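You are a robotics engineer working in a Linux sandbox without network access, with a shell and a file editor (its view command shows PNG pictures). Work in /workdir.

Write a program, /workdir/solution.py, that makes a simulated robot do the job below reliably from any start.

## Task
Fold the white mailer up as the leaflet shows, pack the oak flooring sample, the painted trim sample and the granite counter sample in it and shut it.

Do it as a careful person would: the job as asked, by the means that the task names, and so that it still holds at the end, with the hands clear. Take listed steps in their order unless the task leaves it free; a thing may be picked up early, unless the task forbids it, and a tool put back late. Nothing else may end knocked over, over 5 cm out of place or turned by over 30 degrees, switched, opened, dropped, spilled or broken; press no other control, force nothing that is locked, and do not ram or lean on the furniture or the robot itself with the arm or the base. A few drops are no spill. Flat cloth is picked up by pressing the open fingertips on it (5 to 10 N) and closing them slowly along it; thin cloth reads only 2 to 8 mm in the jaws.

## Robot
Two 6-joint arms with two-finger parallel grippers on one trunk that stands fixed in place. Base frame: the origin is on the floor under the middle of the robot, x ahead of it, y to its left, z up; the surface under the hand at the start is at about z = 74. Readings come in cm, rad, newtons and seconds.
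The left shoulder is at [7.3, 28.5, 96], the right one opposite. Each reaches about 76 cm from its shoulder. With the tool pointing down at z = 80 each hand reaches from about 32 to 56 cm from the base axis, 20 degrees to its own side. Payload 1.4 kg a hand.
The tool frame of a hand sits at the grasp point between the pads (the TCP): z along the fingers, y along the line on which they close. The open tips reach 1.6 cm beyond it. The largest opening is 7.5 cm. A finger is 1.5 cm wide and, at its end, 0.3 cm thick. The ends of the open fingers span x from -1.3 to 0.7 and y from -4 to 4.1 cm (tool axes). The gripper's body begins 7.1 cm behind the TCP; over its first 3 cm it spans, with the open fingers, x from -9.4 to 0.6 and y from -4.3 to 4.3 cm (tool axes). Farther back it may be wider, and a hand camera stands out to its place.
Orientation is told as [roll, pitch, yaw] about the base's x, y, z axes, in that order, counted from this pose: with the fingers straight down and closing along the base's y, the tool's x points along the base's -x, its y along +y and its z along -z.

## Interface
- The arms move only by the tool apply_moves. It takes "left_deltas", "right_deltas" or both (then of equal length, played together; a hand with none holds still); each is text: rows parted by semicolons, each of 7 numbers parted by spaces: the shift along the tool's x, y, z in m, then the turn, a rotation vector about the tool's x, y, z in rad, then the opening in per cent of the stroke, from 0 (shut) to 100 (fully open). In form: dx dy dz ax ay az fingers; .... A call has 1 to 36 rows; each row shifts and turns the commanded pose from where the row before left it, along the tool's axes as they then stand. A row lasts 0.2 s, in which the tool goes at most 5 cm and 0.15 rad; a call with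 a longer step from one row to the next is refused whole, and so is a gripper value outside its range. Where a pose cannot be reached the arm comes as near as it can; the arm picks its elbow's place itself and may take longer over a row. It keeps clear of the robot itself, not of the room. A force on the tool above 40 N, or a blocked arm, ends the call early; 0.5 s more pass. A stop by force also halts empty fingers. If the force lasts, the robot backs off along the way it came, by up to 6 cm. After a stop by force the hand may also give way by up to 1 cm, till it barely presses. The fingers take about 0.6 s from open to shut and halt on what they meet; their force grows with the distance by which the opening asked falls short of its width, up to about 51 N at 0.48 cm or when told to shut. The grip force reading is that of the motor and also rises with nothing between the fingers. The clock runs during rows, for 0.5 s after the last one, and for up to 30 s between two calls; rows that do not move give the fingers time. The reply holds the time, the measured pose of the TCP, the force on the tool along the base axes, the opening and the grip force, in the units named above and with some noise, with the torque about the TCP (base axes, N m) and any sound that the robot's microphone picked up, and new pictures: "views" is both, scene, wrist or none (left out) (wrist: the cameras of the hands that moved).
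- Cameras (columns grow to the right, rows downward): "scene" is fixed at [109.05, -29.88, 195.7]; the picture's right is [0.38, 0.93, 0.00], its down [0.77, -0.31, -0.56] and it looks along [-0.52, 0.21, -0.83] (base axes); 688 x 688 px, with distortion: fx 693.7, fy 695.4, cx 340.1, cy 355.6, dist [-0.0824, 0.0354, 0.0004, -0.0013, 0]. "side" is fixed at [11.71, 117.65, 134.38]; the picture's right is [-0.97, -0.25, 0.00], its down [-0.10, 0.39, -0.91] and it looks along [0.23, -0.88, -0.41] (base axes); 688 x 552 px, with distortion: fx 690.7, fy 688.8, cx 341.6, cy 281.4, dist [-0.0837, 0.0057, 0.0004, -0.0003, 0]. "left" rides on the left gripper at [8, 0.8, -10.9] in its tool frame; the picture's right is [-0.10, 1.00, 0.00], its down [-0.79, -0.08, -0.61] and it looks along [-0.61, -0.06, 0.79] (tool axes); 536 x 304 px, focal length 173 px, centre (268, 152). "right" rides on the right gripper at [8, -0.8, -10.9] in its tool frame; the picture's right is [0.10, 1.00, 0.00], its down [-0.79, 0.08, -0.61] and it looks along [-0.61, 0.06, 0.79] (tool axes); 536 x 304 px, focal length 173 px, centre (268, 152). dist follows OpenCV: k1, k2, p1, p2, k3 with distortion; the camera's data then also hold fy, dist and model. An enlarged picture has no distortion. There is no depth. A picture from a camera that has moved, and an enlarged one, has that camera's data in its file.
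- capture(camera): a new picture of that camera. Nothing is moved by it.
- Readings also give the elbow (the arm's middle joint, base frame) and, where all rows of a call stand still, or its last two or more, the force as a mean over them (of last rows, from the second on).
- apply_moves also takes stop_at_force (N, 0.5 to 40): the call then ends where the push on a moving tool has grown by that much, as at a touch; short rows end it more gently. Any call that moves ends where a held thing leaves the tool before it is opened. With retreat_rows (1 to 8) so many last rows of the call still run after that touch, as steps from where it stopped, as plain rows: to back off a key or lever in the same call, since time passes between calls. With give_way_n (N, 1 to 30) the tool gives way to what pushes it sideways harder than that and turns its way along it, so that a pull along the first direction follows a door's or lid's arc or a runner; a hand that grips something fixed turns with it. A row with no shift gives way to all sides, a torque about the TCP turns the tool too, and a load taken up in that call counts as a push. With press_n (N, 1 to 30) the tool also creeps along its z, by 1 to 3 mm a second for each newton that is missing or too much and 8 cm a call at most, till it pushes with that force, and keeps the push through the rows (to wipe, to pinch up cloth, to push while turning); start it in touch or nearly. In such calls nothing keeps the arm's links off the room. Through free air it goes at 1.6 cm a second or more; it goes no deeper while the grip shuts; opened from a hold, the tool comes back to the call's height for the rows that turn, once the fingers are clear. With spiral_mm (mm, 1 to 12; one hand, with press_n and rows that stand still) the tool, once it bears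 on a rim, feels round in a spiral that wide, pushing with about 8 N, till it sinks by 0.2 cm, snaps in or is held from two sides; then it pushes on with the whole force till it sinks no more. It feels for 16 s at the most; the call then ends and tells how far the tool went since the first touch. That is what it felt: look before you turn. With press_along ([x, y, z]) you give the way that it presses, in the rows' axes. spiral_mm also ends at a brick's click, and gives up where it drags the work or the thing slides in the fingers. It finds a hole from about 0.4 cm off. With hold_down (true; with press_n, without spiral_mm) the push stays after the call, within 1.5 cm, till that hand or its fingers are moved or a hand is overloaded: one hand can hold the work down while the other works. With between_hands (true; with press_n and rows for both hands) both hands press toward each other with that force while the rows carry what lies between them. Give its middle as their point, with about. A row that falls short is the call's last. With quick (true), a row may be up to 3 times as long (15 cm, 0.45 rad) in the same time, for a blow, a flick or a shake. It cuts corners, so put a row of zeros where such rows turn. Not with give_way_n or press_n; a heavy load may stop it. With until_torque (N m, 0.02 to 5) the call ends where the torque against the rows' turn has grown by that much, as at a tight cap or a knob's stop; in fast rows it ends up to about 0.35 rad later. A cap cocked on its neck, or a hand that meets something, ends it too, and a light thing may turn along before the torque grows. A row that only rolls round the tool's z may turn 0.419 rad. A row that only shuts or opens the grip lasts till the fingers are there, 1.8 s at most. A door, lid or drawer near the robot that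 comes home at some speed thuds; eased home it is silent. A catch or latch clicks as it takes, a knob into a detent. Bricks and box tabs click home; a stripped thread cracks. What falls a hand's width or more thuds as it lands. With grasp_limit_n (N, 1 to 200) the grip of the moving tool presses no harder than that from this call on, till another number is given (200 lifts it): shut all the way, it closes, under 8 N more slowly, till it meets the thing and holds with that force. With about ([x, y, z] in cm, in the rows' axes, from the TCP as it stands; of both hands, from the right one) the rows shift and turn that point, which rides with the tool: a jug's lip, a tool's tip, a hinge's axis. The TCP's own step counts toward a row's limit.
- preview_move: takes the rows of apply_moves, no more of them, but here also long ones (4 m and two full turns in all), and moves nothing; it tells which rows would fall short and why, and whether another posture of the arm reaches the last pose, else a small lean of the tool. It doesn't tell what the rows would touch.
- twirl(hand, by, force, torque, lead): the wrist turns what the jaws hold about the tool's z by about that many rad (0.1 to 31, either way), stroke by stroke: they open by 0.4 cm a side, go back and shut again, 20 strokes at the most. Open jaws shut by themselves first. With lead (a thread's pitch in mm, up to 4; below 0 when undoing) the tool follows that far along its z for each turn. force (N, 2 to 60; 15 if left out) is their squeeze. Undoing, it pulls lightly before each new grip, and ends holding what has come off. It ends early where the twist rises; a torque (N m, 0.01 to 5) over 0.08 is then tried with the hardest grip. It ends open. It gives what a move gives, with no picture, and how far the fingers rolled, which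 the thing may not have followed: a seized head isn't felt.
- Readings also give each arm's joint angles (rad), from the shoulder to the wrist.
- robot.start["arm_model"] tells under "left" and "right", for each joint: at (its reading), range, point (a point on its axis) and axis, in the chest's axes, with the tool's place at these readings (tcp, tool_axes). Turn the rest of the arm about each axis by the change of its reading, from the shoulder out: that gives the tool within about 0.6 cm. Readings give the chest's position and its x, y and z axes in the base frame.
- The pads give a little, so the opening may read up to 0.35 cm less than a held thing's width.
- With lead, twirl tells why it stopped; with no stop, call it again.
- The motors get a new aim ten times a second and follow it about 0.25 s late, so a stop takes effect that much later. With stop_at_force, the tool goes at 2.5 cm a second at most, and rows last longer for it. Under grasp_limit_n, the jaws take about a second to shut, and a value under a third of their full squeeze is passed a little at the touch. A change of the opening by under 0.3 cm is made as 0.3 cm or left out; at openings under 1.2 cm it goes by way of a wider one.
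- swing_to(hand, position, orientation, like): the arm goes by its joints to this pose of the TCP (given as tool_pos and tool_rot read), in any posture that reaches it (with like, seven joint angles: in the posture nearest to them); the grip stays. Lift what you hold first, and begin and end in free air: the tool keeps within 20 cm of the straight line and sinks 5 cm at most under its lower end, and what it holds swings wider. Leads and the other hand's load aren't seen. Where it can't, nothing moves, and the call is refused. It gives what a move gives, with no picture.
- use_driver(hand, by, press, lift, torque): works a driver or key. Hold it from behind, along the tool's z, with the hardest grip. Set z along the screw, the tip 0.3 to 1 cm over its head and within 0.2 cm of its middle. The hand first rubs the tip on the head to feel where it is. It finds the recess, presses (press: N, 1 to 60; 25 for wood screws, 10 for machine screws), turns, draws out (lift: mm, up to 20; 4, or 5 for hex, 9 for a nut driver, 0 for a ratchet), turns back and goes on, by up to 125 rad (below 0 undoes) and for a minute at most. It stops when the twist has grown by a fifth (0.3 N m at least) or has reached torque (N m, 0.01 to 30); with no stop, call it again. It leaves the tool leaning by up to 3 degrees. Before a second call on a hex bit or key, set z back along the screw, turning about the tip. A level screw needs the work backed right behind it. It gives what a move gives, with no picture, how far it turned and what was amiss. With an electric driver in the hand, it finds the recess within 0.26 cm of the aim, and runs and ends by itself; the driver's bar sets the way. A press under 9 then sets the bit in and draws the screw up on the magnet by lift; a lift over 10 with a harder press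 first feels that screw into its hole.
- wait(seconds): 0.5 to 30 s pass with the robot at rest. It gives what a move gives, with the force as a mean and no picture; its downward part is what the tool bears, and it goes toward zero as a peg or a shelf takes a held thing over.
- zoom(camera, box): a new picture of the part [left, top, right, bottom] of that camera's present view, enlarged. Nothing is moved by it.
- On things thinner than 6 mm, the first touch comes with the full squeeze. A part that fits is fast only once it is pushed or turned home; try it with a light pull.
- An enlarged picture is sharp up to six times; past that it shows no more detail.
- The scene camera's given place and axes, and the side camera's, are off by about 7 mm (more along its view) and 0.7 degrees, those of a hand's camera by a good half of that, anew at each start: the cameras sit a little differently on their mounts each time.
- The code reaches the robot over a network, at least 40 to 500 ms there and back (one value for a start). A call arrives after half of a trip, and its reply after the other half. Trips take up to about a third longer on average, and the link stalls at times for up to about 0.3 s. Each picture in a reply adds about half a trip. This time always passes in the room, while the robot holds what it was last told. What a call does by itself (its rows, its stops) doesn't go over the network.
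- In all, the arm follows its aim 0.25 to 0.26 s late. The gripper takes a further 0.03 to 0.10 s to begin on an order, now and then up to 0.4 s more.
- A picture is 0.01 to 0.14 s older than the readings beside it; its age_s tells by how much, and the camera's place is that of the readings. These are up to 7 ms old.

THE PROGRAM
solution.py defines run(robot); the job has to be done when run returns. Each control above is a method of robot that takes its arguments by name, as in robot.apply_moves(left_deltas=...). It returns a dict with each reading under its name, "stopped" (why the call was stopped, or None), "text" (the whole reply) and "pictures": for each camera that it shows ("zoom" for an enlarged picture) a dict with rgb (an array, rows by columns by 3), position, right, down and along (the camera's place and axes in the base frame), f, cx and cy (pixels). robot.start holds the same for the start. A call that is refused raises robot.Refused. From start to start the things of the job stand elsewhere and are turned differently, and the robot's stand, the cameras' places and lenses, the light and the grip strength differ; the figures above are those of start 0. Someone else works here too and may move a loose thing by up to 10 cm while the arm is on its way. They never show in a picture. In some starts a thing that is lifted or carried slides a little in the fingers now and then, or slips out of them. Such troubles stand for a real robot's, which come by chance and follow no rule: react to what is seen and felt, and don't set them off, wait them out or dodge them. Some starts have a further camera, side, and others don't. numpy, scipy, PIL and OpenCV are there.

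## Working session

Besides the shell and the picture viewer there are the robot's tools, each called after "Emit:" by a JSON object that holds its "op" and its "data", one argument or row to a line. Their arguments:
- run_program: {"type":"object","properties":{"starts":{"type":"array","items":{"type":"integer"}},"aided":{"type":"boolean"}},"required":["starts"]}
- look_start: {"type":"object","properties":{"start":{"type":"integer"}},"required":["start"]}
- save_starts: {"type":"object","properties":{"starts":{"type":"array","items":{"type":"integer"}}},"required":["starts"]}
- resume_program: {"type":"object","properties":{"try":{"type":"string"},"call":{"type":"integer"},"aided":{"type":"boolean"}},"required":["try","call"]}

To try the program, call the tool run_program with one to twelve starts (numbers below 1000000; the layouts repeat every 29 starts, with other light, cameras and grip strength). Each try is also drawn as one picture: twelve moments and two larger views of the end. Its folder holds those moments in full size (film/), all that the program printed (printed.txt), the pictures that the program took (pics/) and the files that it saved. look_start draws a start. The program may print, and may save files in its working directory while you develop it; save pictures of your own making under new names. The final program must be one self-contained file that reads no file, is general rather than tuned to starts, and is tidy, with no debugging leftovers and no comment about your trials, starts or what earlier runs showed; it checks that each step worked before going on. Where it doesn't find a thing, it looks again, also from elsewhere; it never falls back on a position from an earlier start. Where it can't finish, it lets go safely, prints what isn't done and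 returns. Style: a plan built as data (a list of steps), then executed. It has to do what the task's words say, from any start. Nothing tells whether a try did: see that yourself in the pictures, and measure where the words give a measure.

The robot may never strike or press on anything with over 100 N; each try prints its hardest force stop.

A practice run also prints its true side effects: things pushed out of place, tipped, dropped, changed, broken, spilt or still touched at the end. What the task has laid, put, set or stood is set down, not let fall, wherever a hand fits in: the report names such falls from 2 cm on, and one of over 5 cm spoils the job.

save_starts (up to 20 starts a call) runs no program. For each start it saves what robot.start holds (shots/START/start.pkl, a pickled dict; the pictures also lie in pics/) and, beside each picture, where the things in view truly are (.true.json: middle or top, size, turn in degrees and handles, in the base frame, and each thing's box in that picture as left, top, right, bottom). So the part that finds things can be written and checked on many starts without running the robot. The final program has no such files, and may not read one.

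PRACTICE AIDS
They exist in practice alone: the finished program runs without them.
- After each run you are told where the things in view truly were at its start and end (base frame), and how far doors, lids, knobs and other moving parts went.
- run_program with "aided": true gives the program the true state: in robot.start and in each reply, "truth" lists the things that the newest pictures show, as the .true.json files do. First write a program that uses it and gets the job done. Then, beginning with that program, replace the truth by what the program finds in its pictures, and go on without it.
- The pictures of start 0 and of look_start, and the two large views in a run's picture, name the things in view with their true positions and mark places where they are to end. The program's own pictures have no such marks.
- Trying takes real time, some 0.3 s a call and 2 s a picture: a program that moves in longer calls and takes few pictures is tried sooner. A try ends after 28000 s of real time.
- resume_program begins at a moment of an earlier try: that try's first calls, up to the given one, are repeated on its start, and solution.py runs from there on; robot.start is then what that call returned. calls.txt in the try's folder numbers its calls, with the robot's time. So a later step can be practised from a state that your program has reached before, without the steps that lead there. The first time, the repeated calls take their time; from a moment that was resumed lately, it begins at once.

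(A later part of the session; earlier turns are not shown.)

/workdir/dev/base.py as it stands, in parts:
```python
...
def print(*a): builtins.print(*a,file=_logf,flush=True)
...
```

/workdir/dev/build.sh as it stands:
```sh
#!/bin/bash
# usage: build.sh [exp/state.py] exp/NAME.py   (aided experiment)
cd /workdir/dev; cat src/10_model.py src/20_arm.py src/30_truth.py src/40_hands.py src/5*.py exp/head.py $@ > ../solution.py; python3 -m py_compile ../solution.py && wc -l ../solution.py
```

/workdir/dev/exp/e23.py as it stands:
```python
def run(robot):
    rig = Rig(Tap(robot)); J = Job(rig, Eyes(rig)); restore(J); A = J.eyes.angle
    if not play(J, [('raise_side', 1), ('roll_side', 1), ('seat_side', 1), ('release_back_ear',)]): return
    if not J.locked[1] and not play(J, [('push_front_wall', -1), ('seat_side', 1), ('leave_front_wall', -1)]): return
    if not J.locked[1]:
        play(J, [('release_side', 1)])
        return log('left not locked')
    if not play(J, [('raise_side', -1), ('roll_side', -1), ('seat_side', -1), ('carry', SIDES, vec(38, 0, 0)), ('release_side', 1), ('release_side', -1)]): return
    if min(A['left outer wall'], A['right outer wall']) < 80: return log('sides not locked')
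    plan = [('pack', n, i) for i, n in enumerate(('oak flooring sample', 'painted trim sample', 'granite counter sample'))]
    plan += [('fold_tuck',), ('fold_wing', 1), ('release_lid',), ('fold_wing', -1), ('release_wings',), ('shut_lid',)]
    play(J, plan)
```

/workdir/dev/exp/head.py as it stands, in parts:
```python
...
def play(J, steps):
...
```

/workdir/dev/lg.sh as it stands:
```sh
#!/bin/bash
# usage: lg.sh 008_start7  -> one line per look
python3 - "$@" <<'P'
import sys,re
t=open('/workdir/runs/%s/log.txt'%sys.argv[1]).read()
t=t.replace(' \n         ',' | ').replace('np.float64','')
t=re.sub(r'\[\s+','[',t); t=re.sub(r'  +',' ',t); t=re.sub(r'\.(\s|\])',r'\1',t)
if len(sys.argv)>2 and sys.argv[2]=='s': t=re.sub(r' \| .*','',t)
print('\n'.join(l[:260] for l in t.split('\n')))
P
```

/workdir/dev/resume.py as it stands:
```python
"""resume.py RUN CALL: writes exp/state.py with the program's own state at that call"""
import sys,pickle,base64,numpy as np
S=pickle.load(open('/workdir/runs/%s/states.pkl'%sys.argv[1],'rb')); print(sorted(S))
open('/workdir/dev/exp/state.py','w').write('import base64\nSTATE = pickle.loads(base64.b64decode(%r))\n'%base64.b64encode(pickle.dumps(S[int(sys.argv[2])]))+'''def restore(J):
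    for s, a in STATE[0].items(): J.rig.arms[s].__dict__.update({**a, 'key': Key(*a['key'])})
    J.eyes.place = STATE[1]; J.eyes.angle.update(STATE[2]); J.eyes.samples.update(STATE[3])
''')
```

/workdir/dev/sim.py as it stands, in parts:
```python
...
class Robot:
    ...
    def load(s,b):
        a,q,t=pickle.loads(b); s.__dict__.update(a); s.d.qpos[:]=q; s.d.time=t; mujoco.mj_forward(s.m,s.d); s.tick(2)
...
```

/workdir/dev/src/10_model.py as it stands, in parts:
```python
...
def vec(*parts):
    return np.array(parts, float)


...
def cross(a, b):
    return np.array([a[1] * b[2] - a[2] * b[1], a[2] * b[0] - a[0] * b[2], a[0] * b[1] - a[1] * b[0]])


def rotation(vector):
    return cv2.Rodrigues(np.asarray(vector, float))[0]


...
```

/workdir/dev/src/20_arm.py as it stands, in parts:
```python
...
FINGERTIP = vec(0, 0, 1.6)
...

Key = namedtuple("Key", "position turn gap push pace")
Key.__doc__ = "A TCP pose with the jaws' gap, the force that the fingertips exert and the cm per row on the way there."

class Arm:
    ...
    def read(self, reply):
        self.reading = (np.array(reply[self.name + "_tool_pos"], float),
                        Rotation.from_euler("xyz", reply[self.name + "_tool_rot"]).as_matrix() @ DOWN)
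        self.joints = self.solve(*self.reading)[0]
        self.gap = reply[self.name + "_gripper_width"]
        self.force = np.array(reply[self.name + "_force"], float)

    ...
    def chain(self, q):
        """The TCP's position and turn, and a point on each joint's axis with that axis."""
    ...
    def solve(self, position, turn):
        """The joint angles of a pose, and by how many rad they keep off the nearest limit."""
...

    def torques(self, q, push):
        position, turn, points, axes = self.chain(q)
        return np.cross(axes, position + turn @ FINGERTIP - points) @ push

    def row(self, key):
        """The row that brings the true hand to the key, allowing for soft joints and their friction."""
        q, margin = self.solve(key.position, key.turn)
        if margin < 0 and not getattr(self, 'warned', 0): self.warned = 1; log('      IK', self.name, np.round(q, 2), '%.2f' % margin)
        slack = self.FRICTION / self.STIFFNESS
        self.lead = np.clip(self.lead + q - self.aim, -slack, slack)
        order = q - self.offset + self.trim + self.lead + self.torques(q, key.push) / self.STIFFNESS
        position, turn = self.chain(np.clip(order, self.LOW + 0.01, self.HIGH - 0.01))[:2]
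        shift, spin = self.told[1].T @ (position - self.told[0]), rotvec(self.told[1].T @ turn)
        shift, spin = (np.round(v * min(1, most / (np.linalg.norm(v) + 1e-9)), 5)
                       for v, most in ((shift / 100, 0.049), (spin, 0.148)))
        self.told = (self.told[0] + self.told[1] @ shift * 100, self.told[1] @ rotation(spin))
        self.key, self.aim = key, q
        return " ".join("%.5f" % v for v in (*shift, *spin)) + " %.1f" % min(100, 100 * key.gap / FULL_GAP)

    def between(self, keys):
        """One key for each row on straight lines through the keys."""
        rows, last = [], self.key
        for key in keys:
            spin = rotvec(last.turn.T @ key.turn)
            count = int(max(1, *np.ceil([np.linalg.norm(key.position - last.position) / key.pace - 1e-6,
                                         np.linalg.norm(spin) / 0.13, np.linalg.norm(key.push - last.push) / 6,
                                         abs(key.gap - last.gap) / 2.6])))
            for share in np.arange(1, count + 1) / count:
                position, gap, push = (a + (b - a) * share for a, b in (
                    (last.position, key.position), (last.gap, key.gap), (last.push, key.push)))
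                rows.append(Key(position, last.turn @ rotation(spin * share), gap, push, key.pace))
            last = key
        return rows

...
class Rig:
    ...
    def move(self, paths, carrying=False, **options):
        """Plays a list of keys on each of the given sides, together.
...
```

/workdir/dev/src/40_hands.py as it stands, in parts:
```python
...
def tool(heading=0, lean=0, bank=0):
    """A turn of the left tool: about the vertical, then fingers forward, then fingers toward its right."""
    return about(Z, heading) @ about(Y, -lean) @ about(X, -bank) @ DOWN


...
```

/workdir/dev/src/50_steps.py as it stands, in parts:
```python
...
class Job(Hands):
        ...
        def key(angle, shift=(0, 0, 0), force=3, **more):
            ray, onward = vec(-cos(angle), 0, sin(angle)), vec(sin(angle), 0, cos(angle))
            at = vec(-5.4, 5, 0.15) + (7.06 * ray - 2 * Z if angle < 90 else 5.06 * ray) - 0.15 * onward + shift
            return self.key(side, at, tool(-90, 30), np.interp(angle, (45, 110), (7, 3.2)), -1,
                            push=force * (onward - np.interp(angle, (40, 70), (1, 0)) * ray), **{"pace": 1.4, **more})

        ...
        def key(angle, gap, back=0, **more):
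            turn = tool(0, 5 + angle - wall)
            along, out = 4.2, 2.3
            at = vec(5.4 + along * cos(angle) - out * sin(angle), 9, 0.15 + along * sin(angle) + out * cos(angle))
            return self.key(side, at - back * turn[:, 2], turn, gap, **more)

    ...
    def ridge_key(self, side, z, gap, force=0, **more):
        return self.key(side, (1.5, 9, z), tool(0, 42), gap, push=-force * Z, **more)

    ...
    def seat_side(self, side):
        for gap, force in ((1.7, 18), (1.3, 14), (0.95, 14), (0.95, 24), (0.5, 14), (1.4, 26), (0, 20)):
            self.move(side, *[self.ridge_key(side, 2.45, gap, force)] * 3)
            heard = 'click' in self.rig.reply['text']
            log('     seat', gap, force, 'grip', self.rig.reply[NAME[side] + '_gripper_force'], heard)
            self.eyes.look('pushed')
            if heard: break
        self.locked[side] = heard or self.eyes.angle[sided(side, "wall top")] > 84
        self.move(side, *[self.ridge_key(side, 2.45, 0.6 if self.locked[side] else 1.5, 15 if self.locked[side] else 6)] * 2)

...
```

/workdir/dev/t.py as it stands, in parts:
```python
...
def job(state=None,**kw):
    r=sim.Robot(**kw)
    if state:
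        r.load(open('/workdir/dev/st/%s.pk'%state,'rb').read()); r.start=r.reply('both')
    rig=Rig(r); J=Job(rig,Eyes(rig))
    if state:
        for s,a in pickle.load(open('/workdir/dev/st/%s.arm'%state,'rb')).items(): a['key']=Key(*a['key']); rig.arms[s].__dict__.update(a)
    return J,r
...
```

```bash
cd /workdir/dev; sed -n 10,68p sim.py | cut -c1-260; sed -n 100,148p sim.py | cut -c1-260
```

```text
HANDS=('left','right'); SIDE={'left':1,'right':-1}
S=lambda v:' '.join('%.6f'%(x/100) for x in np.ravel(v))
def boxv(x0,x1,y0,y1,z0,z1): return np.array([(x,y,z) for x in(x0,x1) for y in(y0,y1) for z in(z0,z1)],float)
def cyl(a,b,r,n=10):
    a,b=np.array(a,float),np.array(b,float); d=(b-a)/np.linalg.norm(b-a); u=np.cross(d,[.3,.5,.81]); u/=np.linalg.norm(u); v=np.cross(d,u)
    return np.array([p+r*(u*np.cos(t)+v*np.sin(t)) for p in(a,b) for t in np.arange(n)*2*np.pi/n])
SAMPLES={'oak flooring sample':((10,5.4,1.6),.06,(120,62,38)),'painted trim sample':((9,5.4,1.6),.045,(110,140,105)),'granite counter sample':((7.6,5,1.6),.164,(110,100,95))}
GRIPS=('bearL','bearR','innerR')
class World:
    def __init__(s,box,samples,edge=26.,mu_card=.4,mu_pad=1.,mu_fin=1.,mu_table=.35):
        s.meshes={}; s.col={}; 
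        def G(name,v,col,attr=''):
            s.meshes[name]=np.array(v,float); s.col[name]=col; return '<geom name="%s" type="mesh" mesh="%s" %s/>'%(name,name,attr)
        def arm(h):
            k=h[0]; bit,oth=(2,4) if k=='l' else (4,2); A='contype="%d" conaffinity="1" friction="%.2f .003 .0001" priority="2" mass="%%g"'%(bit,mu_fin); D=(45,45,48)
            J=lambda i,ax:'<joint name="%s%d" axis="%s" armature="%g" damping="%g" frictionloss="%g" solreffriction="0.005 1" solimpfriction="0.99 0.999 0.001"/>'%(k,i,ax,.03 if i<3 else .004,KD[i],FR[i])
            fing=''
            for sg,f in((1,'p'),(-1,'n')):
                M=lambda v:np.array(v,float)*[1,sg,1]; th=lambda z:.3+(1.6-z)*.29
                sec=lambda z,x0,y0=.06:[(x0,y0,z),(.55,y0,z),(x0,th(z)*.6,z),(.55,th(z),z)]
                fing+='<body name="%s%s" gravcomp="1"><joint name="%s%s" type="slide" axis="0 %d 0" range="0 .0375" armature="1.5" damping="120" solreflimit=".004 1"/>'%(k,f,k,f,sg)
                fing+=G(k+f+'pad',M([(x,y,z) for y in(0,.1) for x,z in((-.6,1.6),(.55,1.6),(.55,-3),(-2.4,-3),(-2.4,-.3))]),D,(A%.005).replace('%.2f .003'%mu_fin,'%.2f .003'%mu_pad)+' condim="4"')
                fing+=G(k+f+'blade',M(sec(1.6,-.6)+sec(-2.4,-4.8)+sec(-4.4,-6.8)),D,A%.03)
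                fing+=G(k+f+'web',M([(x,y,z) for y in(.06,1.3) for x,z in((-4.8,-2.4),(-9.4,-4.4),(-4.8,-4.4))]),D,A%.01)
                fing+=G(k+f+'base',M(boxv(-9.4,.6,.06,2.1,-5.6,-4.4)),D,A%.03)+'</body>'
            hand=G(k+'rail',boxv(-9.4,.6,-4.3,4.3,-7.8,-5.65),D,A%.2)+G(k+'barrel',cyl((-4.43,0,-7.8),(-4.43,0,-13.5),2.9),D,A%.25)+G(k+'motor',boxv(-9.4,-7.3,-1.4,1.4,-11,-7.8),D,A%.03)
            hand+=G(k+'mast',boxv(-1.6,8.4,-.45+.4*SIDE[h],.45+.4*SIDE[h],-12.6,-11.7),D,A%.01)+G(k+'cam',boxv(-1,1,-1,1,-1,1)@rv([0,.66,0])+[8.65,.85*SIDE[h],-11.75],D,A%.02)
            e=Kin.L2*np.array([-np.sin(Kin.BEND),0,np.cos(Kin.BEND)])
            return ('<body name="%sb0" pos="%s" gravcomp="1">'%(k,S([6,30*SIDE[h],96]))+J(0,'0 0 1')+G(k+'sh',cyl((2,-3,0),(2,3,0),3.4),D,A%.5)+
              '<body pos="%s" gravcomp="1">'%S([2,0,0])+J(1,'0 1 0')+G(k+'up',cyl((0,0,0),(0,0,Kin.L1),3),(200,200,205),A%1)+
              '<body pos="%s" gravcomp="1">'%S([0,0,Kin.L1])+J(2,'0 1 0')+G(k+'fore',cyl((-6,0,2),e,2.7),(200,200,205),A%.8)+G(k+'elb',cyl((0,-3.5,0),(0,3.5,0),3.4),D,A%.2)+
              '<body pos="%s" gravcomp="1">'%S(e)+J(3,'0 1 0')+G(k+'w1',cyl((0,-3.3,0),(0,3.3,0),3),D,A%.3)+G(k+'w2',cyl((2.9,0,Kin.L3),(7,0,Kin.L3),3),D,A%.1)+G(k+'w3',boxv(2,5,-2,2,0,Kin.L3),D,A%.1)+
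              '<body pos="%s" gravcomp="1">'%S([0,0,Kin.L3])+J(4,'1 0 0')+G(k+'w4',cyl((0,0,-2.5),(0,0,3.1),2.9),D,A%.3)+
              '<body name="%stool" pos="%s" gravcomp="1">'%(k,S(Kin.TOOL))+J(5,'0 0 1').replace('<joint','<joint pos="%s"'%S(-Kin.TOOL))+hand+fing+'</body>'*6)
        s.len={}
        def panel(n,o0):
            par,o,ax,poly=PANELS[n]; o=np.array([*o,0.]); p=np.array(poly,float)
            x='<body name="%s" pos="%s">'%(n,S(o-o0))
            if par is None: x='<body name="floor" pos="%s" euler="0 0 %g"><joint type="free" name="floor" armature=".002"/>'%(S([box[0],box[1],74+CARD/2]),np.radians(box[2]))
            else:
                a=np.array(ax,float); on=p[np.abs((p-o[:2])@[-a[1],a[0]])<1e-3]@a; s.len[n]=on.max()-on.min()
                x+='<joint name="%s" axis="%g %g 0" range="-2 %g" armature="%g" damping="%g" stiffness="1" solreflimit=".004 1" solimplimit=".99 .999 .001"/>'%(n,*ax,2.47 if n=='front' else 3.002,2e-5*s.len[n],6e-4*s.len[n])
            if 'ear' in n: p[:,0]=np.sign(p[:,0])*np.maximum(np.abs(p[:,0]),np.where(np.abs(p[:,1])>9.1,5.75,5.75)+.25)
            x+=G(n,[(a-o[0],b-o[1],z) for a,b in p for z in(-CARD/2,CARD/2)],(215,200,180),'density="160" contype="1" conaffinity="7" friction="%g .001 .0001"'%mu_card)
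            return x+''.join(panel(c,o) for c in PANELS if PANELS[c][0]==n)+'</body>'
        body=arm('left')+arm('right')+panel('floor',np.zeros(3))
        for n,(x,y,yaw,*z) in samples.items():
            d,m,c=SAMPLES[n]; k=n.split()[0]; body+='<body name="%s" pos="%s" euler="0 0 %g"><freejoint name="%s"/>'%(k,S([x,y,74.8+sum(z)]),np.radians(yaw),k)+G(k,boxv(-1,1,-1,1,-1,1)*d/2,c,'mass="%g" contype="1" conaffinity="7" friction=".45 .002 .0001"'%m)+
        st='<geom name="table" type="box" pos="%s" size="%s" contype="1" conaffinity="7" priority="1" friction="%g .001 .0001"/>'%(S([edge+45,-5,72]),S([45,62,2]),mu_table); s.meshes['table']=boxv(-45,45,-62,62,-2,2); s.col['table']=(205,145,80)
        st+=G('beam',boxv(-5,13,-38,38,85,91.5),(30,30,33),'contype="1" conaffinity="1"')+G('leaflet',[(edge+47+dx+t,y,z) for dx,z in((0,74),(9,100)) for t in(0,.5) for y in(0,45)],(220,215,205),'contype="1" conaffinity="7"')
        ex=''.join('<exclude body1="%s" body2="%s"/>'%(a+k,b+k) for k in'LR' for a,b in(('outer','inner'),))+''.join('<exclude body1="floor" body2="inner%s"/>'%k for k in 'LR')
        xml='<mujoco><compiler angle="radian"/><option timestep=".002" integrator="implicitfast" cone="elliptic" impratio="20"><flag multiccd="enable"/></option><default><geom solref=".005 1" solimp=".99 .999 .0003"/></default><asset>'+''.join('<mesh name="%s"
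        s.m=m=mujoco.MjModel.from_xml_string(xml); s.d=mujoco.MjData(m); s.faces={}
        for n,v in s.meshes.items():
            h=ConvexHull(v); F={}
            for e,t in zip(h.equations,h.simplices): F.setdefault(tuple(np.round(e,3)),set()).update(t)
            out=[]
            for e,idx in F.items():
                p=v[list(idx)]; c=p.mean(0); u=(p[0]-c); w=np.cross(e[:3],u); out.append((np.array(e[:3]),p[np.argsort(np.arctan2((p-c)@w,(p-c)@u))]))
class Robot:
    Refused=Refused
    def __init__(s,box=(38,0,0),samples=None,edge=26.,seed=0,err=0.,crease=.75,pics=False,**kw):
        if samples is None: samples={'oak flooring sample':(48,36,30),'painted trim sample':(52,-35,100),'granite counter sample':(38,-38,10)}
        s.w=World(box,samples,edge,**kw); s.m,s.d=m,d=s.w.m,s.w.d; i=m.joint('floor').dofadr[0]; m.dof_armature[i:i+3]=.15; m.dof_armature[i+3:i+6]=.001; mujoco.mj_setConst(m,d); s.rng=rng=np.random.default_rng(seed); s.K={h:Kin(SIDE[h]) for h in HANDS}; s.nam
        s.qi={h:np.array([m.joint(h[0]+str(i)).qposadr[0] for i in range(6)]) for h in HANDS}; s.vi={h:np.array([m.joint(h[0]+str(i)).dofadr[0] for i in range(6)]) for h in HANDS}
        s.fq={h:[m.joint(h[0]+f).qposadr[0] for f in'pn'] for h in HANDS}; s.fv={h:[m.joint(h[0]+f).dofadr[0] for f in'pn'] for h in HANDS}
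        s.off={h:err*rng.normal(size=6)*np.radians([.3,.3,.4,.8,.6,.8]) for h in HANDS}; s.mount={h:(err*rng.normal(size=3)*.2,err*rng.normal(size=3)*.004) for h in HANDS}
        s.cmd={'left':(np.array([27,0.,95]),R0),'right':(np.array([27,-28.,99]),R0)}; s.aim={h:s.K[h].ik(*s.cmd[h])[0] for h in HANDS}; s.servo={h:s.aim[h].copy() for h in HANDS}
        s.g={h:7.5 for h in HANDS}; s.gs=dict(s.g); s.lim={h:35. for h in HANDS}
        for h in HANDS: d.qpos[s.qi[h]]=s.aim[h]+s.off[h]; d.qpos[s.fq[h]]=.0375
        s.cn=list(s.w.len); s.cj=np.array([m.joint(n).id for n in s.cn]); s.cq=m.jnt_qposadr[s.cj]; s.cl=np.array([s.w.len[n] for n in s.cn]); n=len(s.cn)
        s.org=np.zeros(n); s.sg=np.ones(n); s.set=np.zeros(n); s.emax=np.zeros(n); s.Mc=crease; s.locked=set(); s.sounds=[]; s.film=[]; s.every=0; s.hits={}; s.near={}; s.calls=0
        s.own={h:[m.geom(g).id for g in s.w.meshes if g[0]==h[0] and m.geom(g).contype[0] in(2,4) and g[1:] not in('sh','up','elb','ppad','npad')] for h in HANDS}
        mujoco.mj_forward(m,d); s.tick(10); s.start=s.reply('both')
    STATE='cmd aim servo g gs lim org sg set emax locked'.split()
    def save(s): return pickle.dumps(({k:getattr(s,k) for k in s.STATE},s.d.qpos.copy(),s.d.time))
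    def load(s,b):
        a,q,t=pickle.loads(b); s.__dict__.update(a); s.d.qpos[:]=q; s.d.time=t; mujoco.mj_forward(s.m,s.d); s.tick(2)
    def angles(s): return dict(zip(s.cn,np.degrees(s.d.qpos[s.cq])))
    def tick(s,n=1):
        m,d=s.m,s.d
        for _ in range(n):
            th=np.degrees(d.qpos[s.cq]); rest=s.org+s.sg*s.set; fl=s.sg*(th-rest)<-8; s.org[fl]=rest[fl]; s.sg[fl]*=-1; s.set[fl]=0
            e=s.sg*(th-s.org); s.set=np.where(e>8,np.maximum(s.set,np.minimum(.5*e-1,e-8)),s.set); s.set+=np.where((e>8)&(s.set<.6*e),(.6*e-s.set)*.02/4,0); s.emax=np.maximum(s.emax,np.abs(th))
            k=s.Mc*s.cl/np.maximum(10,.5*s.emax)*57.3/100; rest=s.org+s.sg*s.set; A=dict(zip(s.cn,th))
            for c in'LR':
                if c not in s.locked and A['outer'+c]>82 and A['top'+c]+A['inner'+c]+A['outer'+c]>265 and A['top'+c]>75: s.locked.add(c); s.sounds.append('a click')
                if c in s.locked:
                    for n in('outer','top','inner'): i=s.cn.index(n+c); k[i]=4; rest[i]=90
            m.jnt_stiffness[s.cj]=k; m.qpos_spring[s.cq]=np.radians(rest)
            for h in HANDS: s.servo[h]+=(s.aim[h]-s.servo[h])*.14; s.gs[h]+=np.clip(s.g[h]-s.gs[h],-.25,.25)
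            for h in HANDS:
                w=d.qpos[s.fq[h]].sum()*100
                for n in GRIPS:
                    e=m.equality(h[0]+n).id
                    if s.gs[h]>.4: d.eq_active[e]=0
                    elif not d.eq_active[e] and .2<w<.4 and s.gs[h]<.01 and s.lim[h]>20:
                        T=s.touching()
                        if T.get((h[0]+'ppad',n),0)>10 and T.get((h[0]+'npad',n),0)>10:
                            a,b=m.body(h[0]+'tool').id,m.body(n).id; Ra,Rb=d.xmat[a].reshape(3,3),d.xmat[b].reshape(3,3)
                            m.eq_data[e,:3]=Rb.T@(d.xpos[a]-d.xpos[b]); m.eq_data[e,3:6]=0; m.eq_data[e,6:10]=np.roll(Rot.from_matrix(Ra.T@Rb).as_quat(),1); d.eq_active[e]=1
            welded={h:any(d.eq_active[m.equality(h[0]+n).id] for n in GRIPS) for h in HANDS}
            for _ in range(5):
                for h in HANDS:
                    d.qfrc_applied[s.vi[h]]=KP*(s.servo[h]+s.off[h]-d.qpos[s.qi[h]]); w=d.qpos[s.fq[h]].sum()*100
                    d.qfrc_applied[s.fv[h]]=np.clip(106*(s.gs[h]-w-(.5 if s.gs[h]<.01 else 0)),-(3 if welded[h] else s.lim[h]),51)
                mujoco.mj_step(m,d,2)
            if s.every and int(d.time/s.every)!=int((d.time-.02)/s.every): s.snap()
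```

```bash
cd /workdir/dev; cat > a.py <<'P'
from t import *
J,r=job(box=(37.5,1,1))
A=J.rig.arms[1]
for lean,X0 in ((42,1.5),(33,.6),(28,0)):
  for F in (0,14,18,24,30):
    k=J.key(1,(X0,9,2.45),tool(0,lean),push=-F*Z); q=A.solve(k.position,k.turn)[0]; o=q+A.torques(q,k.push)/A.STIFFNESS
    p,R,pts,_=A.chain(o)
    print(lean,F,np.round(o,2),'tcp',np.round(p,1),'cam',np.round(p+R@vec(8.8,.8,-11.8),1),'pitch',np.round(pts[3],1),'wrist',np.round(pts[4],1),'elbow',np.round(pts[2],1))
P
python3 a.py
```

```text
42 0 [-0.7   0.43  2.36 -0.24 -0.45 -0.57] tcp [37.8 10.  77.6] cam [23.3 10.6 80.5] pitch [26.8 12.5 99.1] wrist [30.   9.9 92.9] elbow [ 16.   21.6 120. ]
42 14 [-0.7   0.5   2.41 -0.15 -0.4  -0.57] tcp [32.6 13.2 73.2] cam [19.1 13.7 79. ] pitch [25.9 13.2 96.6] wrist [28.  11.5 89.7] elbow [ 17.3  20.5 119.1]
42 18 [-0.7   0.52  2.43 -0.12 -0.39 -0.57] tcp [31.  14.2 72.2] cam [17.8 14.5 78.8] pitch [25.7 13.5 95.9] wrist [27.4 12.  88.8] elbow [ 17.7  20.2 118.9]
42 24 [-0.7   0.56  2.45 -0.08 -0.36 -0.57] tcp [28.6 15.8 70.9] cam [16.  15.8 78.6] pitch [25.2 13.8 94.9] wrist [26.4 12.8 87.7] elbow [ 18.2  19.8 118.4]
42 30 [-0.7   0.59  2.48 -0.04 -0.34 -0.57] tcp [26.1 17.4 69.9] cam [14.3 17.1 78.7] pitch [24.8 14.2 94. ] wrist [25.4 13.7 86.7] elbow [ 18.7  19.3 118. ]
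33 0 [-0.66  0.43  2.25 -0.   -0.35 -0.6 ] tcp [37.1 10.  77.8] cam [23.3 10.6 82.9] pitch [ 29.1  12.  100.7] wrist [31.7  9.9 94.1] elbow [ 16.3  22.  120. ]
33 14 [-0.66  0.5   2.3   0.07 -0.31 -0.6 ] tcp [32.3 12.9 73.9] cam [19.7 13.  81.4] pitch [28.4 12.5 98. ] wrist [30.  11.3 90.8] elbow [ 17.6  20.9 119.1]
33 18 [-0.66  0.52  2.32  0.09 -0.3  -0.6 ] tcp [30.9 13.8 73. ] cam [18.6 13.7 81.2] pitch [28.2 12.7 97.2] wrist [29.4 11.7 90. ] elbow [ 18.   20.7 118.9]
33 24 [-0.66  0.55  2.34  0.12 -0.28 -0.6 ] tcp [28.7 15.1 71.8] cam [17.1 14.8 80.9] pitch [27.8 13.  96.2] wrist [28.5 12.4 88.8] elbow [ 18.5  20.2 118.5]
33 30 [-0.66  0.58  2.37  0.15 -0.27 -0.6 ] tcp [26.5 16.5 70.9] cam [15.6 15.8 80.8] pitch [27.4 13.3 95.1] wrist [27.6 13.1 87.7] elbow [ 19.1  19.8 118. ]
28 0 [-0.64  0.44  2.19  0.12 -0.29 -0.6 ] tcp [36.6 10.  77.9] cam [23.3 10.6 84.2] pitch [ 30.4  11.6 101.4] wrist [32.7  9.9 94.6] elbow [ 16.6  22.  119.9]
28 14 [-0.64  0.51  2.24  0.17 -0.26 -0.6 ] tcp [32.2 12.7 74.3] cam [20.1 12.7 82.6] pitch [29.8 12.1 98.6] wrist [31.1 11.1 91.3] elbow [ 18.  21. 119.]
28 18 [-0.64  0.53  2.25  0.19 -0.26 -0.6 ] tcp [30.9 13.5 73.4] cam [19.2 13.3 82.4] pitch [29.6 12.2 97.8] wrist [30.6 11.5 90.5] elbow [ 18.3  20.7 118.7]
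28 24 [-0.64  0.56  2.28  0.21 -0.24 -0.6 ] tcp [28.9 14.7 72.3] cam [17.9 14.2 82. ] pitch [29.3 12.5 96.7] wrist [29.8 12.1 89.3] elbow [ 18.9  20.3 118.3]
28 30 [-0.64  0.6   2.3   0.24 -0.23 -0.6 ] tcp [26.9 16.  71.4] cam [16.5 15.1 81.8] pitch [28.9 12.8 95.6] wrist [28.9 12.8 88.2] elbow [ 19.4  19.9 117.9]
```

```bash
cd /workdir/dev; python3 - <<'P'
p='src/20_arm.py'; t=open(p).read()
t=t.replace('''Key = namedtuple("Key", "position turn gap push pace")
Key.__doc__ = "A TCP pose with the jaws' gap, the force that the fingertips exert and the cm per row on the way there."''','''Key = namedtuple("Key", "position turn gap push pace lever", defaults=[FINGERTIP])
Key.__doc__ = "A TCP pose, the jaws' gap, the force to exert, the cm per row on the way and the tool's point that exerts it."''')
t=t.replace('''    def torques(self, q, push):
        position, turn, points, axes = self.chain(q)
        return np.cross(axes, position + turn @ FINGERTIP - points) @ push''','''    def torques(self, q, key):
        position, turn, points, axes = self.chain(q)
        return np.cross(axes, position + turn @ key.lever - points) @ key.push''')
t=t.replace("self.torques(q, key.push)","self.torques(q, key)")
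t=t.replace("rows.append(Key(position, last.turn @ rotation(spin * share), gap, push, key.pace))","rows.append(key._replace(position=position, turn=last.turn @ rotation(spin * share), gap=gap, push=push))")
open(p,'w').write(t)
p='src/50_steps.py'; t=open(p).read()
t=t.replace('''        return self.key(side, (1.5, 9, z), tool(0, 42), gap, push=-force * Z, **more)''','''        return self.key(side, (1.5, 9, z), tool(0, 42), gap, push=-force * Z, **more)._replace(lever=vec(0.6, 0, -5.6))''')
t=t.replace("((1.7, 18), (1.3, 14), (0.95, 14), (0.95, 24), (0.5, 14), (1.4, 26), (0, 20))","((1.7, 18), (1.3, 18), (1.3, 24), (1.3, 30), (1.05, 30), (1.3, 34), (0.5, 30))")
t=t.replace("self.move(side, *[self.ridge_key(side, 2.45, gap, force)] * 3)","self.move(side, *[self.ridge_key(side, 2.2, gap, force)] * 3)")
open(p,'w').write(t)
P
./build.sh exp/state.py exp/e23.py; RES=023_start25:114 N=30 python3 pre.py 26
```

```text
849 ../solution.py
25 gripped      t96 [37.9  0.   0.3] tilt 0  
26 over box     t102 [37.9  0.   0.3] tilt 0  
27 set down     t105 [37.9  0.   0.3] tilt 0  
28 packed       t110 [37.9  0.   0.3] tilt 0  
== pack ['granite counter sample', 2] call 101
29 gripped      t121 [37.9  0.   0.3] tilt 0  
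30 over box     t131 [37.9  0.   0.3] tilt 0  
31 set down     t133 [37.9  0.1  0.3] tilt 0  
32 packed       t138 [37.9  0.1  0.3] tilt 0  
== fold_tuck [] call 118
33 lid held     t145 [38.   0.2 -0.7] tilt 0 lid=5 
34 tuck over    t152 [38.   0.2 -1.1] tilt 0 tuck=132 
35 tuck folded  t155 [38.   0.2 -1.1] tilt 0 tuck=71 
== fold_wing [1] call 129
36 wing swept   t159 [37.9  0.3 -1. ] tilt 0 lw=126 
37 wing pinched t161 [37.7  0.1 -0.1] tilt 0 lw=172 
== release_lid [] call 133
38 lid let go   t165 [37.5 -0.5  0.8] tilt 0  
== fold_wing [-1] call 138
39 wing swept   t169 [37.1 -0.6  0.7] tilt 0 rw=129 
40 wing pinched t170 [37.  -0.4 -0.6] tilt 0 rw=172 
== release_wings [] call 142
41 wings let go t175 [37.  -0.3 -1.1] tilt 0 lid=0 lw=103 rw=96 
== shut_lid [] call 148
42 by lid       t178 [37.  -0.3 -1.1] tilt 0  
43 lid 47       t182 [36.9 -0.3 -0.7] tilt 0 lid=46 tuck=109 
44 lid 63       t184 [37.2 -0.3 -1.6] tilt 0 lid=69 tuck=97 
45 lid down     t189 [37.1 -0.1 -1.4] tilt 0 bw=89 lid=93 tuck=86 
46 lid let go   t191 [37.1 -0.1 -1.4] tilt 0 bw=85 lid=63 tuck=95 
47 end          t194 [37.1 -0.1 -1.4] tilt 0  
{'beam': (4.9, 'rw1', 'beam', 50.0)}
```

Emit:
{"op": "resume_program", "data": {
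  "try": "023_start25",
  "call": 114,
  "aided": true
}}

```text
start 25: the program ran to its end; ended at 202 s after 27 calls; force stops 0; side effects: sample box right back ear is still touched; sample box left inner is still touched; sample box left roll is still touched; picture: runs/027_start25/film.png
truly, at the start (base frame, cm): white mailer middle [39.4, 3.9, 74.1], turned -99.0 degrees; oak flooring sample middle [41.2, 39.4, 74.8], turned 143.0 degrees; white mailer inside top [39.8, 3.9, 74.3], turned -99.0 degrees; painted trim sample middle [52.7, -32.2, 74.8], turned 8.0 degrees; granite counter sample middle [55.7, -18.2, 74.8], turned 105.0 degrees; white mailer left front ear middle [32.4, 16.5, 74.1], turned to -0.0 degrees (shut 90.0, open 0.0); white mailer front wall middle [30.6, 5.2, 74.1], turned to 0.0 degrees (shut 90.0, open 0.0); white mailer left outer wall middle [41.3, 16.7, 74.1], turned to -0.0 degrees (shut 90.0, open 0.0); white mailer left wall top middle [41.9, 20.5, 74.1], turned to 0.0 degrees (shut 90.0, open 0.0); white mailer left inner wall middle [42.5, 24.3, 74.1], turned to 0.0 degrees (shut 90.0, open 0.0); white mailer right front ear middle [29.0, -6.0, 74.1], turned to -0.0 degrees (shut 90.0, open 0.0); white mailer left back ear middle [49.8, 13.9, 74.1], turned to 0.0 degrees (shut 90.0, open 0.0); white mailer back wall middle [48.3, 2.6, 74.1], turned to -0.0 degrees (shut 90.0, open 0.0); white mailer right outer wall middle [37.5, -8.8, 74.1], turned to -0.0 degrees (shut 90.0, open 0.0); white mailer right wall top middle [36.9, -12.7, 74.1], turned to 0.0 degrees (shut 90.0, open 0.0); white mailer right back ear middle [46.4, -8.7, 74.1], turned to 0.0 degrees (shut 90.0, open 0.0)
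truly, at the end (base frame, cm): white mailer middle [37.2, 1.5, 74.2], turned -90.0 degrees; oak flooring sample middle [41.2, 39.4, 74.8], turned 143.0 degrees; painted trim sample middle [52.7, -32.2, 74.8], turned 8.0 degrees; granite counter sample middle [55.7, -18.2, 74.8], turned 105.0 degrees; white mailer left outer wall middle [37.1, 10.8, 77.7], turned to 90.1 degrees (shut 90.0, open 0.0); white mailer left inner wall middle [37.1, 10.1, 78.0], turned to 106.7 degrees (shut 90.0, open 0.0); white mailer right back ear middle [40.2, -7.5, 77.6], turned to 90.1 degrees (shut 90.0, open 0.0); white mailer left back ear middle [40.1, 10.5, 77.6], turned to 89.7 degrees (shut 90.0, open 0.0); white mailer left wall top middle [37.1, 10.5, 81.4], turned to 72.9 degrees (shut 90.0, open 0.0); white mailer left front ear middle [33.6, 10.5, 77.9], turned to 89.6 degrees (shut 90.0, open 0.0); white mailer right front ear middle [33.6, -8.3, 77.9], turned to 70.1 degrees (shut 90.0, open 0.0); white mailer right outer wall middle [37.3, -11.4, 74.2], turned to -0.0 degrees (shut 90.0, open 0.0); white mailer right lid wing middle [42.6, -9.3, 86.5], turned to 0.0 degrees (shut 90.0, open 0.0); white mailer right wall top middle [37.3, -15.3, 74.2], turned to 9.2 degrees (shut 90.0, open 0.0); white mailer back wall middle [42.6, 1.5, 77.7], turned to 90.0 degrees (shut 90.0, open 0.0); white mailer left lid wing middle [42.5, 12.3, 86.5], turned to 0.8 degrees (shut 90.0, open 0.0)
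truly, parts that move: white mailer left front ear turns from 90 (shut) to 0 (open) degrees: -0 at the start, -0 to 91.3 on the way, 89.6 at the end; white mailer front wall turns from 90 (shut) to 0 (open) degrees: 0 at the start, 0 to 80.7 on the way, 80.7 at the end; white mailer left outer wall turns from 90 (shut) to 0 (open) degrees: -0 at the start, -0 to 90.4 on the way, 90.1 at the end; white mailer left wall top turns from 90 (shut) to 0 (open) degrees: 0 at the start, 0 to 72.9 on the way, 72.9 at the end; white mailer left inner wall turns from 90 (shut) to 0 (open) degrees: 0 at the start, 0 to 123.6 on the way, 106.7 at the end; white mailer right front ear turns from 90 (shut) to 0 (open) degrees: -0 at the start, -0 to 70.1 on the way, 70.1 at the end; white mailer left back ear turns from 90 (shut) to 0 (open) degrees: 0 at the start, 0 to 90.7 on the way, 89.7 at the end; white mailer back wall turns from 90 (shut) to 0 (open) degrees: -0 at the start, -0 to 90.2 on the way, 90 at the end
```

```bash
cd /workdir/dev; ./lg.sh 027_start25 | tail -n +6; python3 - <<'P'
import pickle,cv2,numpy as np
r=pickle.load(open('/workdir/runs/027_start25/rec.pkl','rb'))
ims=[]
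for i,(n,kw,rep,pics) in enumerate(r):
    for c,p in pics.items():
        if c in('left','right'): ims.append((i,c,cv2.imdecode(p['rgb'],1)[...,::-1]))
print([(i,c) for i,c,_ in ims])
cv2.imwrite('/workdir/pics/m.png',np.vstack([np.hstack([cv2.resize(x[2],None,fx=1.5,fy=1.5) for x in ims[k:k+2]]) for k in (0,2,4)]))
P
```

```text
 call 15 stopped in row 7 (left hand): the held thing left the tool; the commanded pose is now the measured one
3 clamped t196 [37.3 1.5 0 ] tilt 0 lwt=50 liw=123 | l tip [1.9 8.9 2.2] gap 1.61 F [0 -0 3] r tip [3.7 -9 3.9] gap 0.22 F [-0 1 1]
== seat_side [1] call 19
 seat 1.7 18 grip 0.2 False
4 pushed t198 [37.2 1.5 0 ] tilt 0 lfe=90 lwt=66 liw=109 | l tip [1.7 9.1 1.9] gap 1.58 F [1 1 17] r tip [3.7 -9 3.9] gap 0.22 F [-0 1 -1]
 seat 1.3 18 grip 2.5 False
5 pushed t200 [37.2 1.5 0 ] tilt 0 lwt=68 liw=112 | l tip [1.7 9.2 1.9] gap 1.30 F [2 1 17] r tip [3.7 -9 3.9] gap 0.22 F [0 1 0]
 seat 1.3 24 grip 1.7 False
6 pushed t201 [37.2 1.5 0 ] tilt 0 lwt=71 liw=108 | l tip [1.4 9.4 1.7] gap 1.30 F [0 0 23] r tip [3.7 -9 3.9] gap 0.22 F [-0 1 -0]
 call 26 left hand out of reach, approached as far as the arm can: row 1 (row 1: the arm would meet the robot's body; short by 1.7 cm and 0.052 rad)
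TROUBLE the left hand fell short
 left [1.31 9.44 1.45] [-0.4 -0.2 23.3] [-0.68 0.45 2.41 -0.33 -0.44 -0.55]
 right [3.7 8.98 3.87] [0.1 1 0 ] [0.75 0.47 2.29 -0.3 0.53 0.52]
7 TROUBLE t202 [37.2 1.5 0 ] tilt 0 lwt=73 liw=107 | l tip [1.3 9.4 1.4] gap 1.30 F [-0 -0 23] r tip [3.7 -9 3.9] gap 0.22 F [0 1 0]

[(4, 'left'), (5, 'right'), (8, 'left'), (9, 'right'), (12, 'left'), (13, 'right'), (17, 'left'), (18, 'right')]
```

View /workdir/pics/m.png

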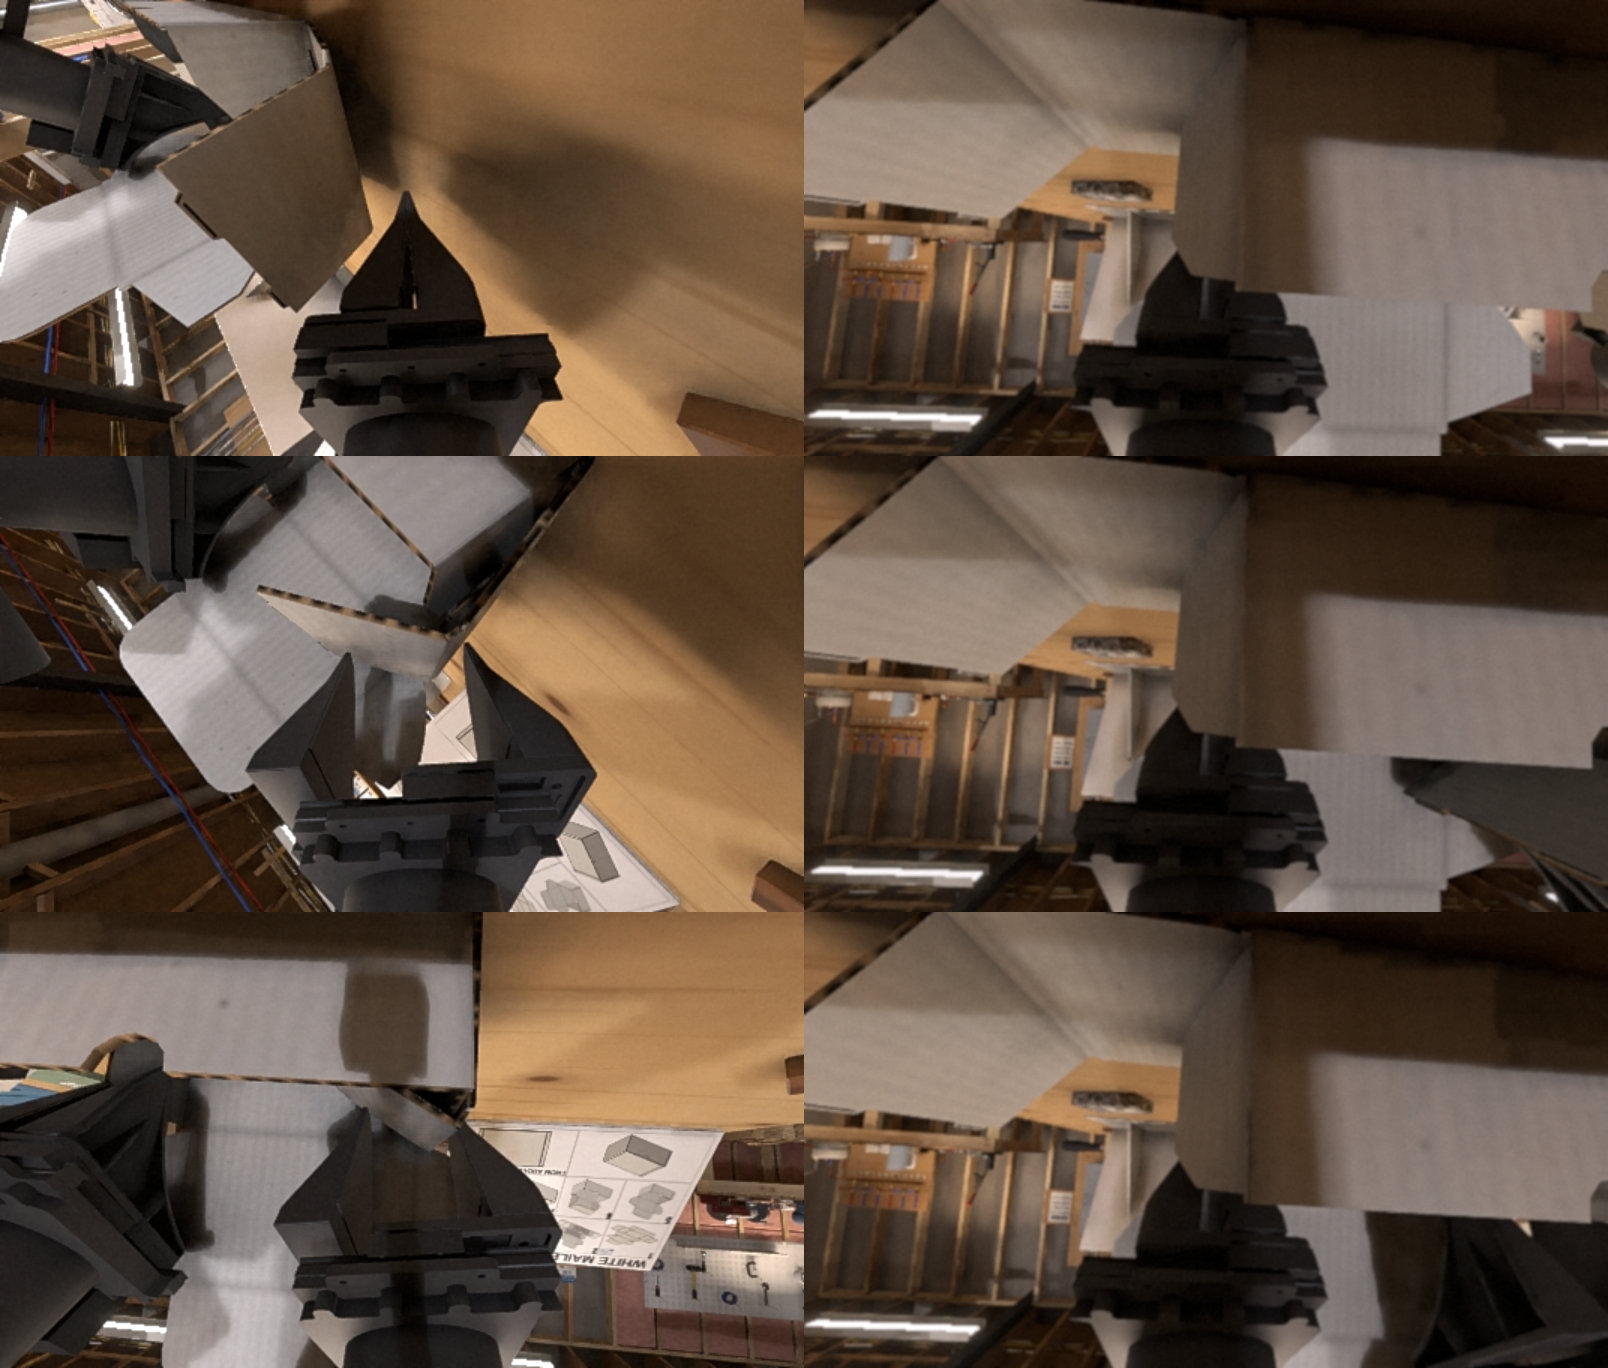

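```bash
cd /workdir/dev; python3 - <<'P'
import pickle,glob
for f in sorted(glob.glob('/workdir/runs/0[12][0-9]_*/rec.pkl')):
    r=pickle.load(open(f,'rb')); out={'left':[],'right':[]}
    for n,kw,rep,p in r:
        T={t['name'][13:]:t.get('now') for t in rep.get('truth') or []}
        for s in out:
            if s+' wall top' in T and s+' inner wall' in T:
                v=(round(T[s+' wall top']),round(T[s+' inner wall']))
                if sum(v)>8 and (not out[s] or max(abs(a-b) for a,b in zip(v,out[s][-1]))>2): out[s].append(v)
    for s in out:
        if out[s]: print(f.split('/')[3],s,' '.join('%d/%d'%v for v in out[s]))
P
```

```text
013_start17 left 1/19 6/24 3/20
013_start17 right 2/19 11/35 11/26 8/22
013_start7 left 0/18 12/38 10/35
013_start9 left 0/19 8/32 14/118 50/127 53/126 56/124
013_start9 right 0/19 9/34 14/130 55/125
014_start17 left 7/7 14/14 8/8 15/15 15/22
014_start17 right 6/7 13/14
014_start24 left 6/6 15/16
014_start25 left 15/15
014_start25 right 15/17 7/9 14/16
014_start7 left 7/7 15/15 9/9 14/16
014_start7 right 6/6 14/15
014_start9 left 9/9 14/18 14/23
017_start24 left 12/6 22/13 27/16 53/6 72/7 56/5 74/6 62/5 73/6 35/7
017_start25 left 12/3 21/9 27/11 14/5 24/10 14/5 11/4 22/9
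017_start9 left 5/11 12/19 16/23 7/12
018_start25 left 4/14 12/26 28/108 29/127 52/122 56/123 33/72
018_start25 right 2/16 4/24
019_start13 left 6/32
019_start13 right 4/33
019_start2 left 1/18 10/33 6/66 8/61 4/36
019_start24 left 2/10 14/54 0/76 9/66 6/40
019_start28 left 26/6 10/5
019_start28 right 1/16 11/34 2/19
019_start6 left 6/20
019_start6 right 22/6
019_start7 left 11/5 28/16 51/26 20/55 17/37
019_start9 left 3/20
019_start9 right 39/15 21/5
021_start24 left 10/10 48/24 20/7
021_start24 right 10/10 54/29 24/10
021_start25 left 8/8 43/25 16/7
021_start25 right 45/24 17/6
022_start13 left 10/15
022_start13 right 15/11 9/8
022_start2 left 11/16
022_start2 right 10/6 16/10 12/7 31/23 26/63 12/32
022_start24 left 7/5
022_start25 left 12/14
022_start25 right 8/18 6/10
022_start9 left 10/16
022_start9 right 13/11 10/9
023_start2 left 15/34 16/45
023_start2 right 12/40 12/45 18/72 11/40
023_start24 left 34/6 38/6 31/5
023_start25 left 11/40 8/44 7/41
023_start25 right 10/44 9/47 14/68 9/37
023_start9 left 9/42 7/46 6/42
023_start9 right 12/36 13/44 17/62 11/36
024_start25 left 11/40
024_start25 right 9/37
025_start25 left 11/40 16/54 28/93 49/123
025_start25 right 9/37
026_start25 left 11/40 16/54 28/98 28/105 25/103 46/124 51/120 64/112 68/112
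026_start25 right 9/37
027_start25 left 11/40 16/53 27/93 46/124 49/123 66/109 68/112 71/109
027_start25 right 9/37
```

```bash
cd /workdir/dev; python3 - <<'P'
p='src/50_steps.py'; t=open(p).read()
t=t.replace("((1.7, 18), (1.3, 18), (1.3, 24), (1.3, 30), (1.05, 30), (1.3, 34), (0.5, 30))","((1.7, 10), (1.7, 16), (1.3, 16), (1.3, 23), (2.2, 23), (1.05, 23), (0.5, 20))")
open(p,'w').write(t)
p='exp/e23.py'; t=open(p).read()
t=t.replace("""    if not play(J, [('raise_side', 1), ('roll_side', 1), ('seat_side', 1), ('release_back_ear',)]): return
    if not J.locked[1] and not play(J, [('push_front_wall', -1), ('seat_side', 1), ('leave_front_wall', -1)]): return
""","""    if not play(J, [('release_back_ear',), ('push_front_wall', -1), ('seat_side', 1), ('leave_front_wall', -1)]): return
""")
open('exp/e24.py','w').write(t)
P
python3 resume.py 027_start25 19; grep -n "" /workdir/runs/027_start25/calls.txt | sed -n '112,142p' | cut -d: -f2 | tr '\n' ';'; ./build.sh exp/state.py exp/e24.py;  RES=027_start25:19 N=200 python3 pre.py 26 | head -24
```

```text
[0, 10, 19]
112 175.8 s capture;113 176.0 s capture;114 176.2 s zoom;115 178.5 s apply_moves;116 185.3 s apply_moves;117 185.4 s capture;118 185.6 s capture;119 185.7 s capture;120 185.9 s zoom;121 189.6 s apply_moves;122 189.7 s capture;123 189.9 s capture;124 190.0 s zoom;125 192.3 s apply_moves;126 192.4 s capture;127 192.6 s capture;128 192.8 s zoom;129 195.4 s apply_moves;130 196.2 s apply_moves;131 196.3 s capture;132 196.5 s capture;133 196.7 s zoom;134 198.2 s apply_moves;135 198.3 s zoom;136 199.6 s apply_moves;137 199.7 s zoom;138 200.9 s apply_moves;139 201.1 s zoom;140 201.9 s apply_moves;141 202.1 s zoom;848 ../solution.py
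== release_back_ear [] call 0
0 ear let go   t2 [37.2  2.  -1.5] tilt 0 fw=81 bw=81 lid=-7 lfe=90 lbe=90 low=90 lwt=59 liw=113 rfe=70 rbe=90 rwt=9 riw=20 rw=-9 
== push_front_wall [-1] call 3
1 front up     t9 [37.7  2.3  1.2] tilt 0 fw=91 lwt=62 liw=109 
== seat_side [1] call 6
2 pushed       t10 [38.1  2.5  3.5] tilt 0 lwt=66 liw=105 
3 pushed       t12 [38.3  2.7  5.2] tilt 0 lwt=69 liw=102 
4 pushed       t14 [38.4  2.7  5.4] tilt 1 liw=105 
5 pushed       t15 [38.4  2.7  5.4] tilt 0  
6 pushed       t17 [38.4  2.7  5.5] tilt 0 lwt=75 liw=97 
   call 17 a click
7 pushed       t18 [38.4  2.8  6. ] tilt 0 lwt=79 
== leave_front_wall [-1] call 19
8 front left   t22 [38.5  2.8  6.8] tilt 0 liw=94 
== raise_side [-1] call 21
9 outer half   t34 [38.5  3.2  8.1] tilt 0 bw=83 row=8 rwt=37 
10 outer up     t38 [39.1  4.7 12.2] tilt 0 row=17 rwt=81 
== roll_side [-1] call 30
11 inner down   t41 [39.3  5.3 13.4] tilt 0 rfe=84 row=10 rwt=111 riw=39 
12 clamped      t44 [39.2  5.1 12.6] tilt 0 rfe=89 row=6 rwt=127 riw=49 
== seat_side [-1] call 38
13 pushed       t46 [39.2  5.1 12.6] tilt 0  
14 pushed       t47 [39.2  5.1 12.6] tilt 0  
15 pushed       t49 [39.2  5.1 12.6] tilt 0  Exception ignored on flushing sys.stdout:
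BrokenPipeError: [Errno 32] Broken pipe
```

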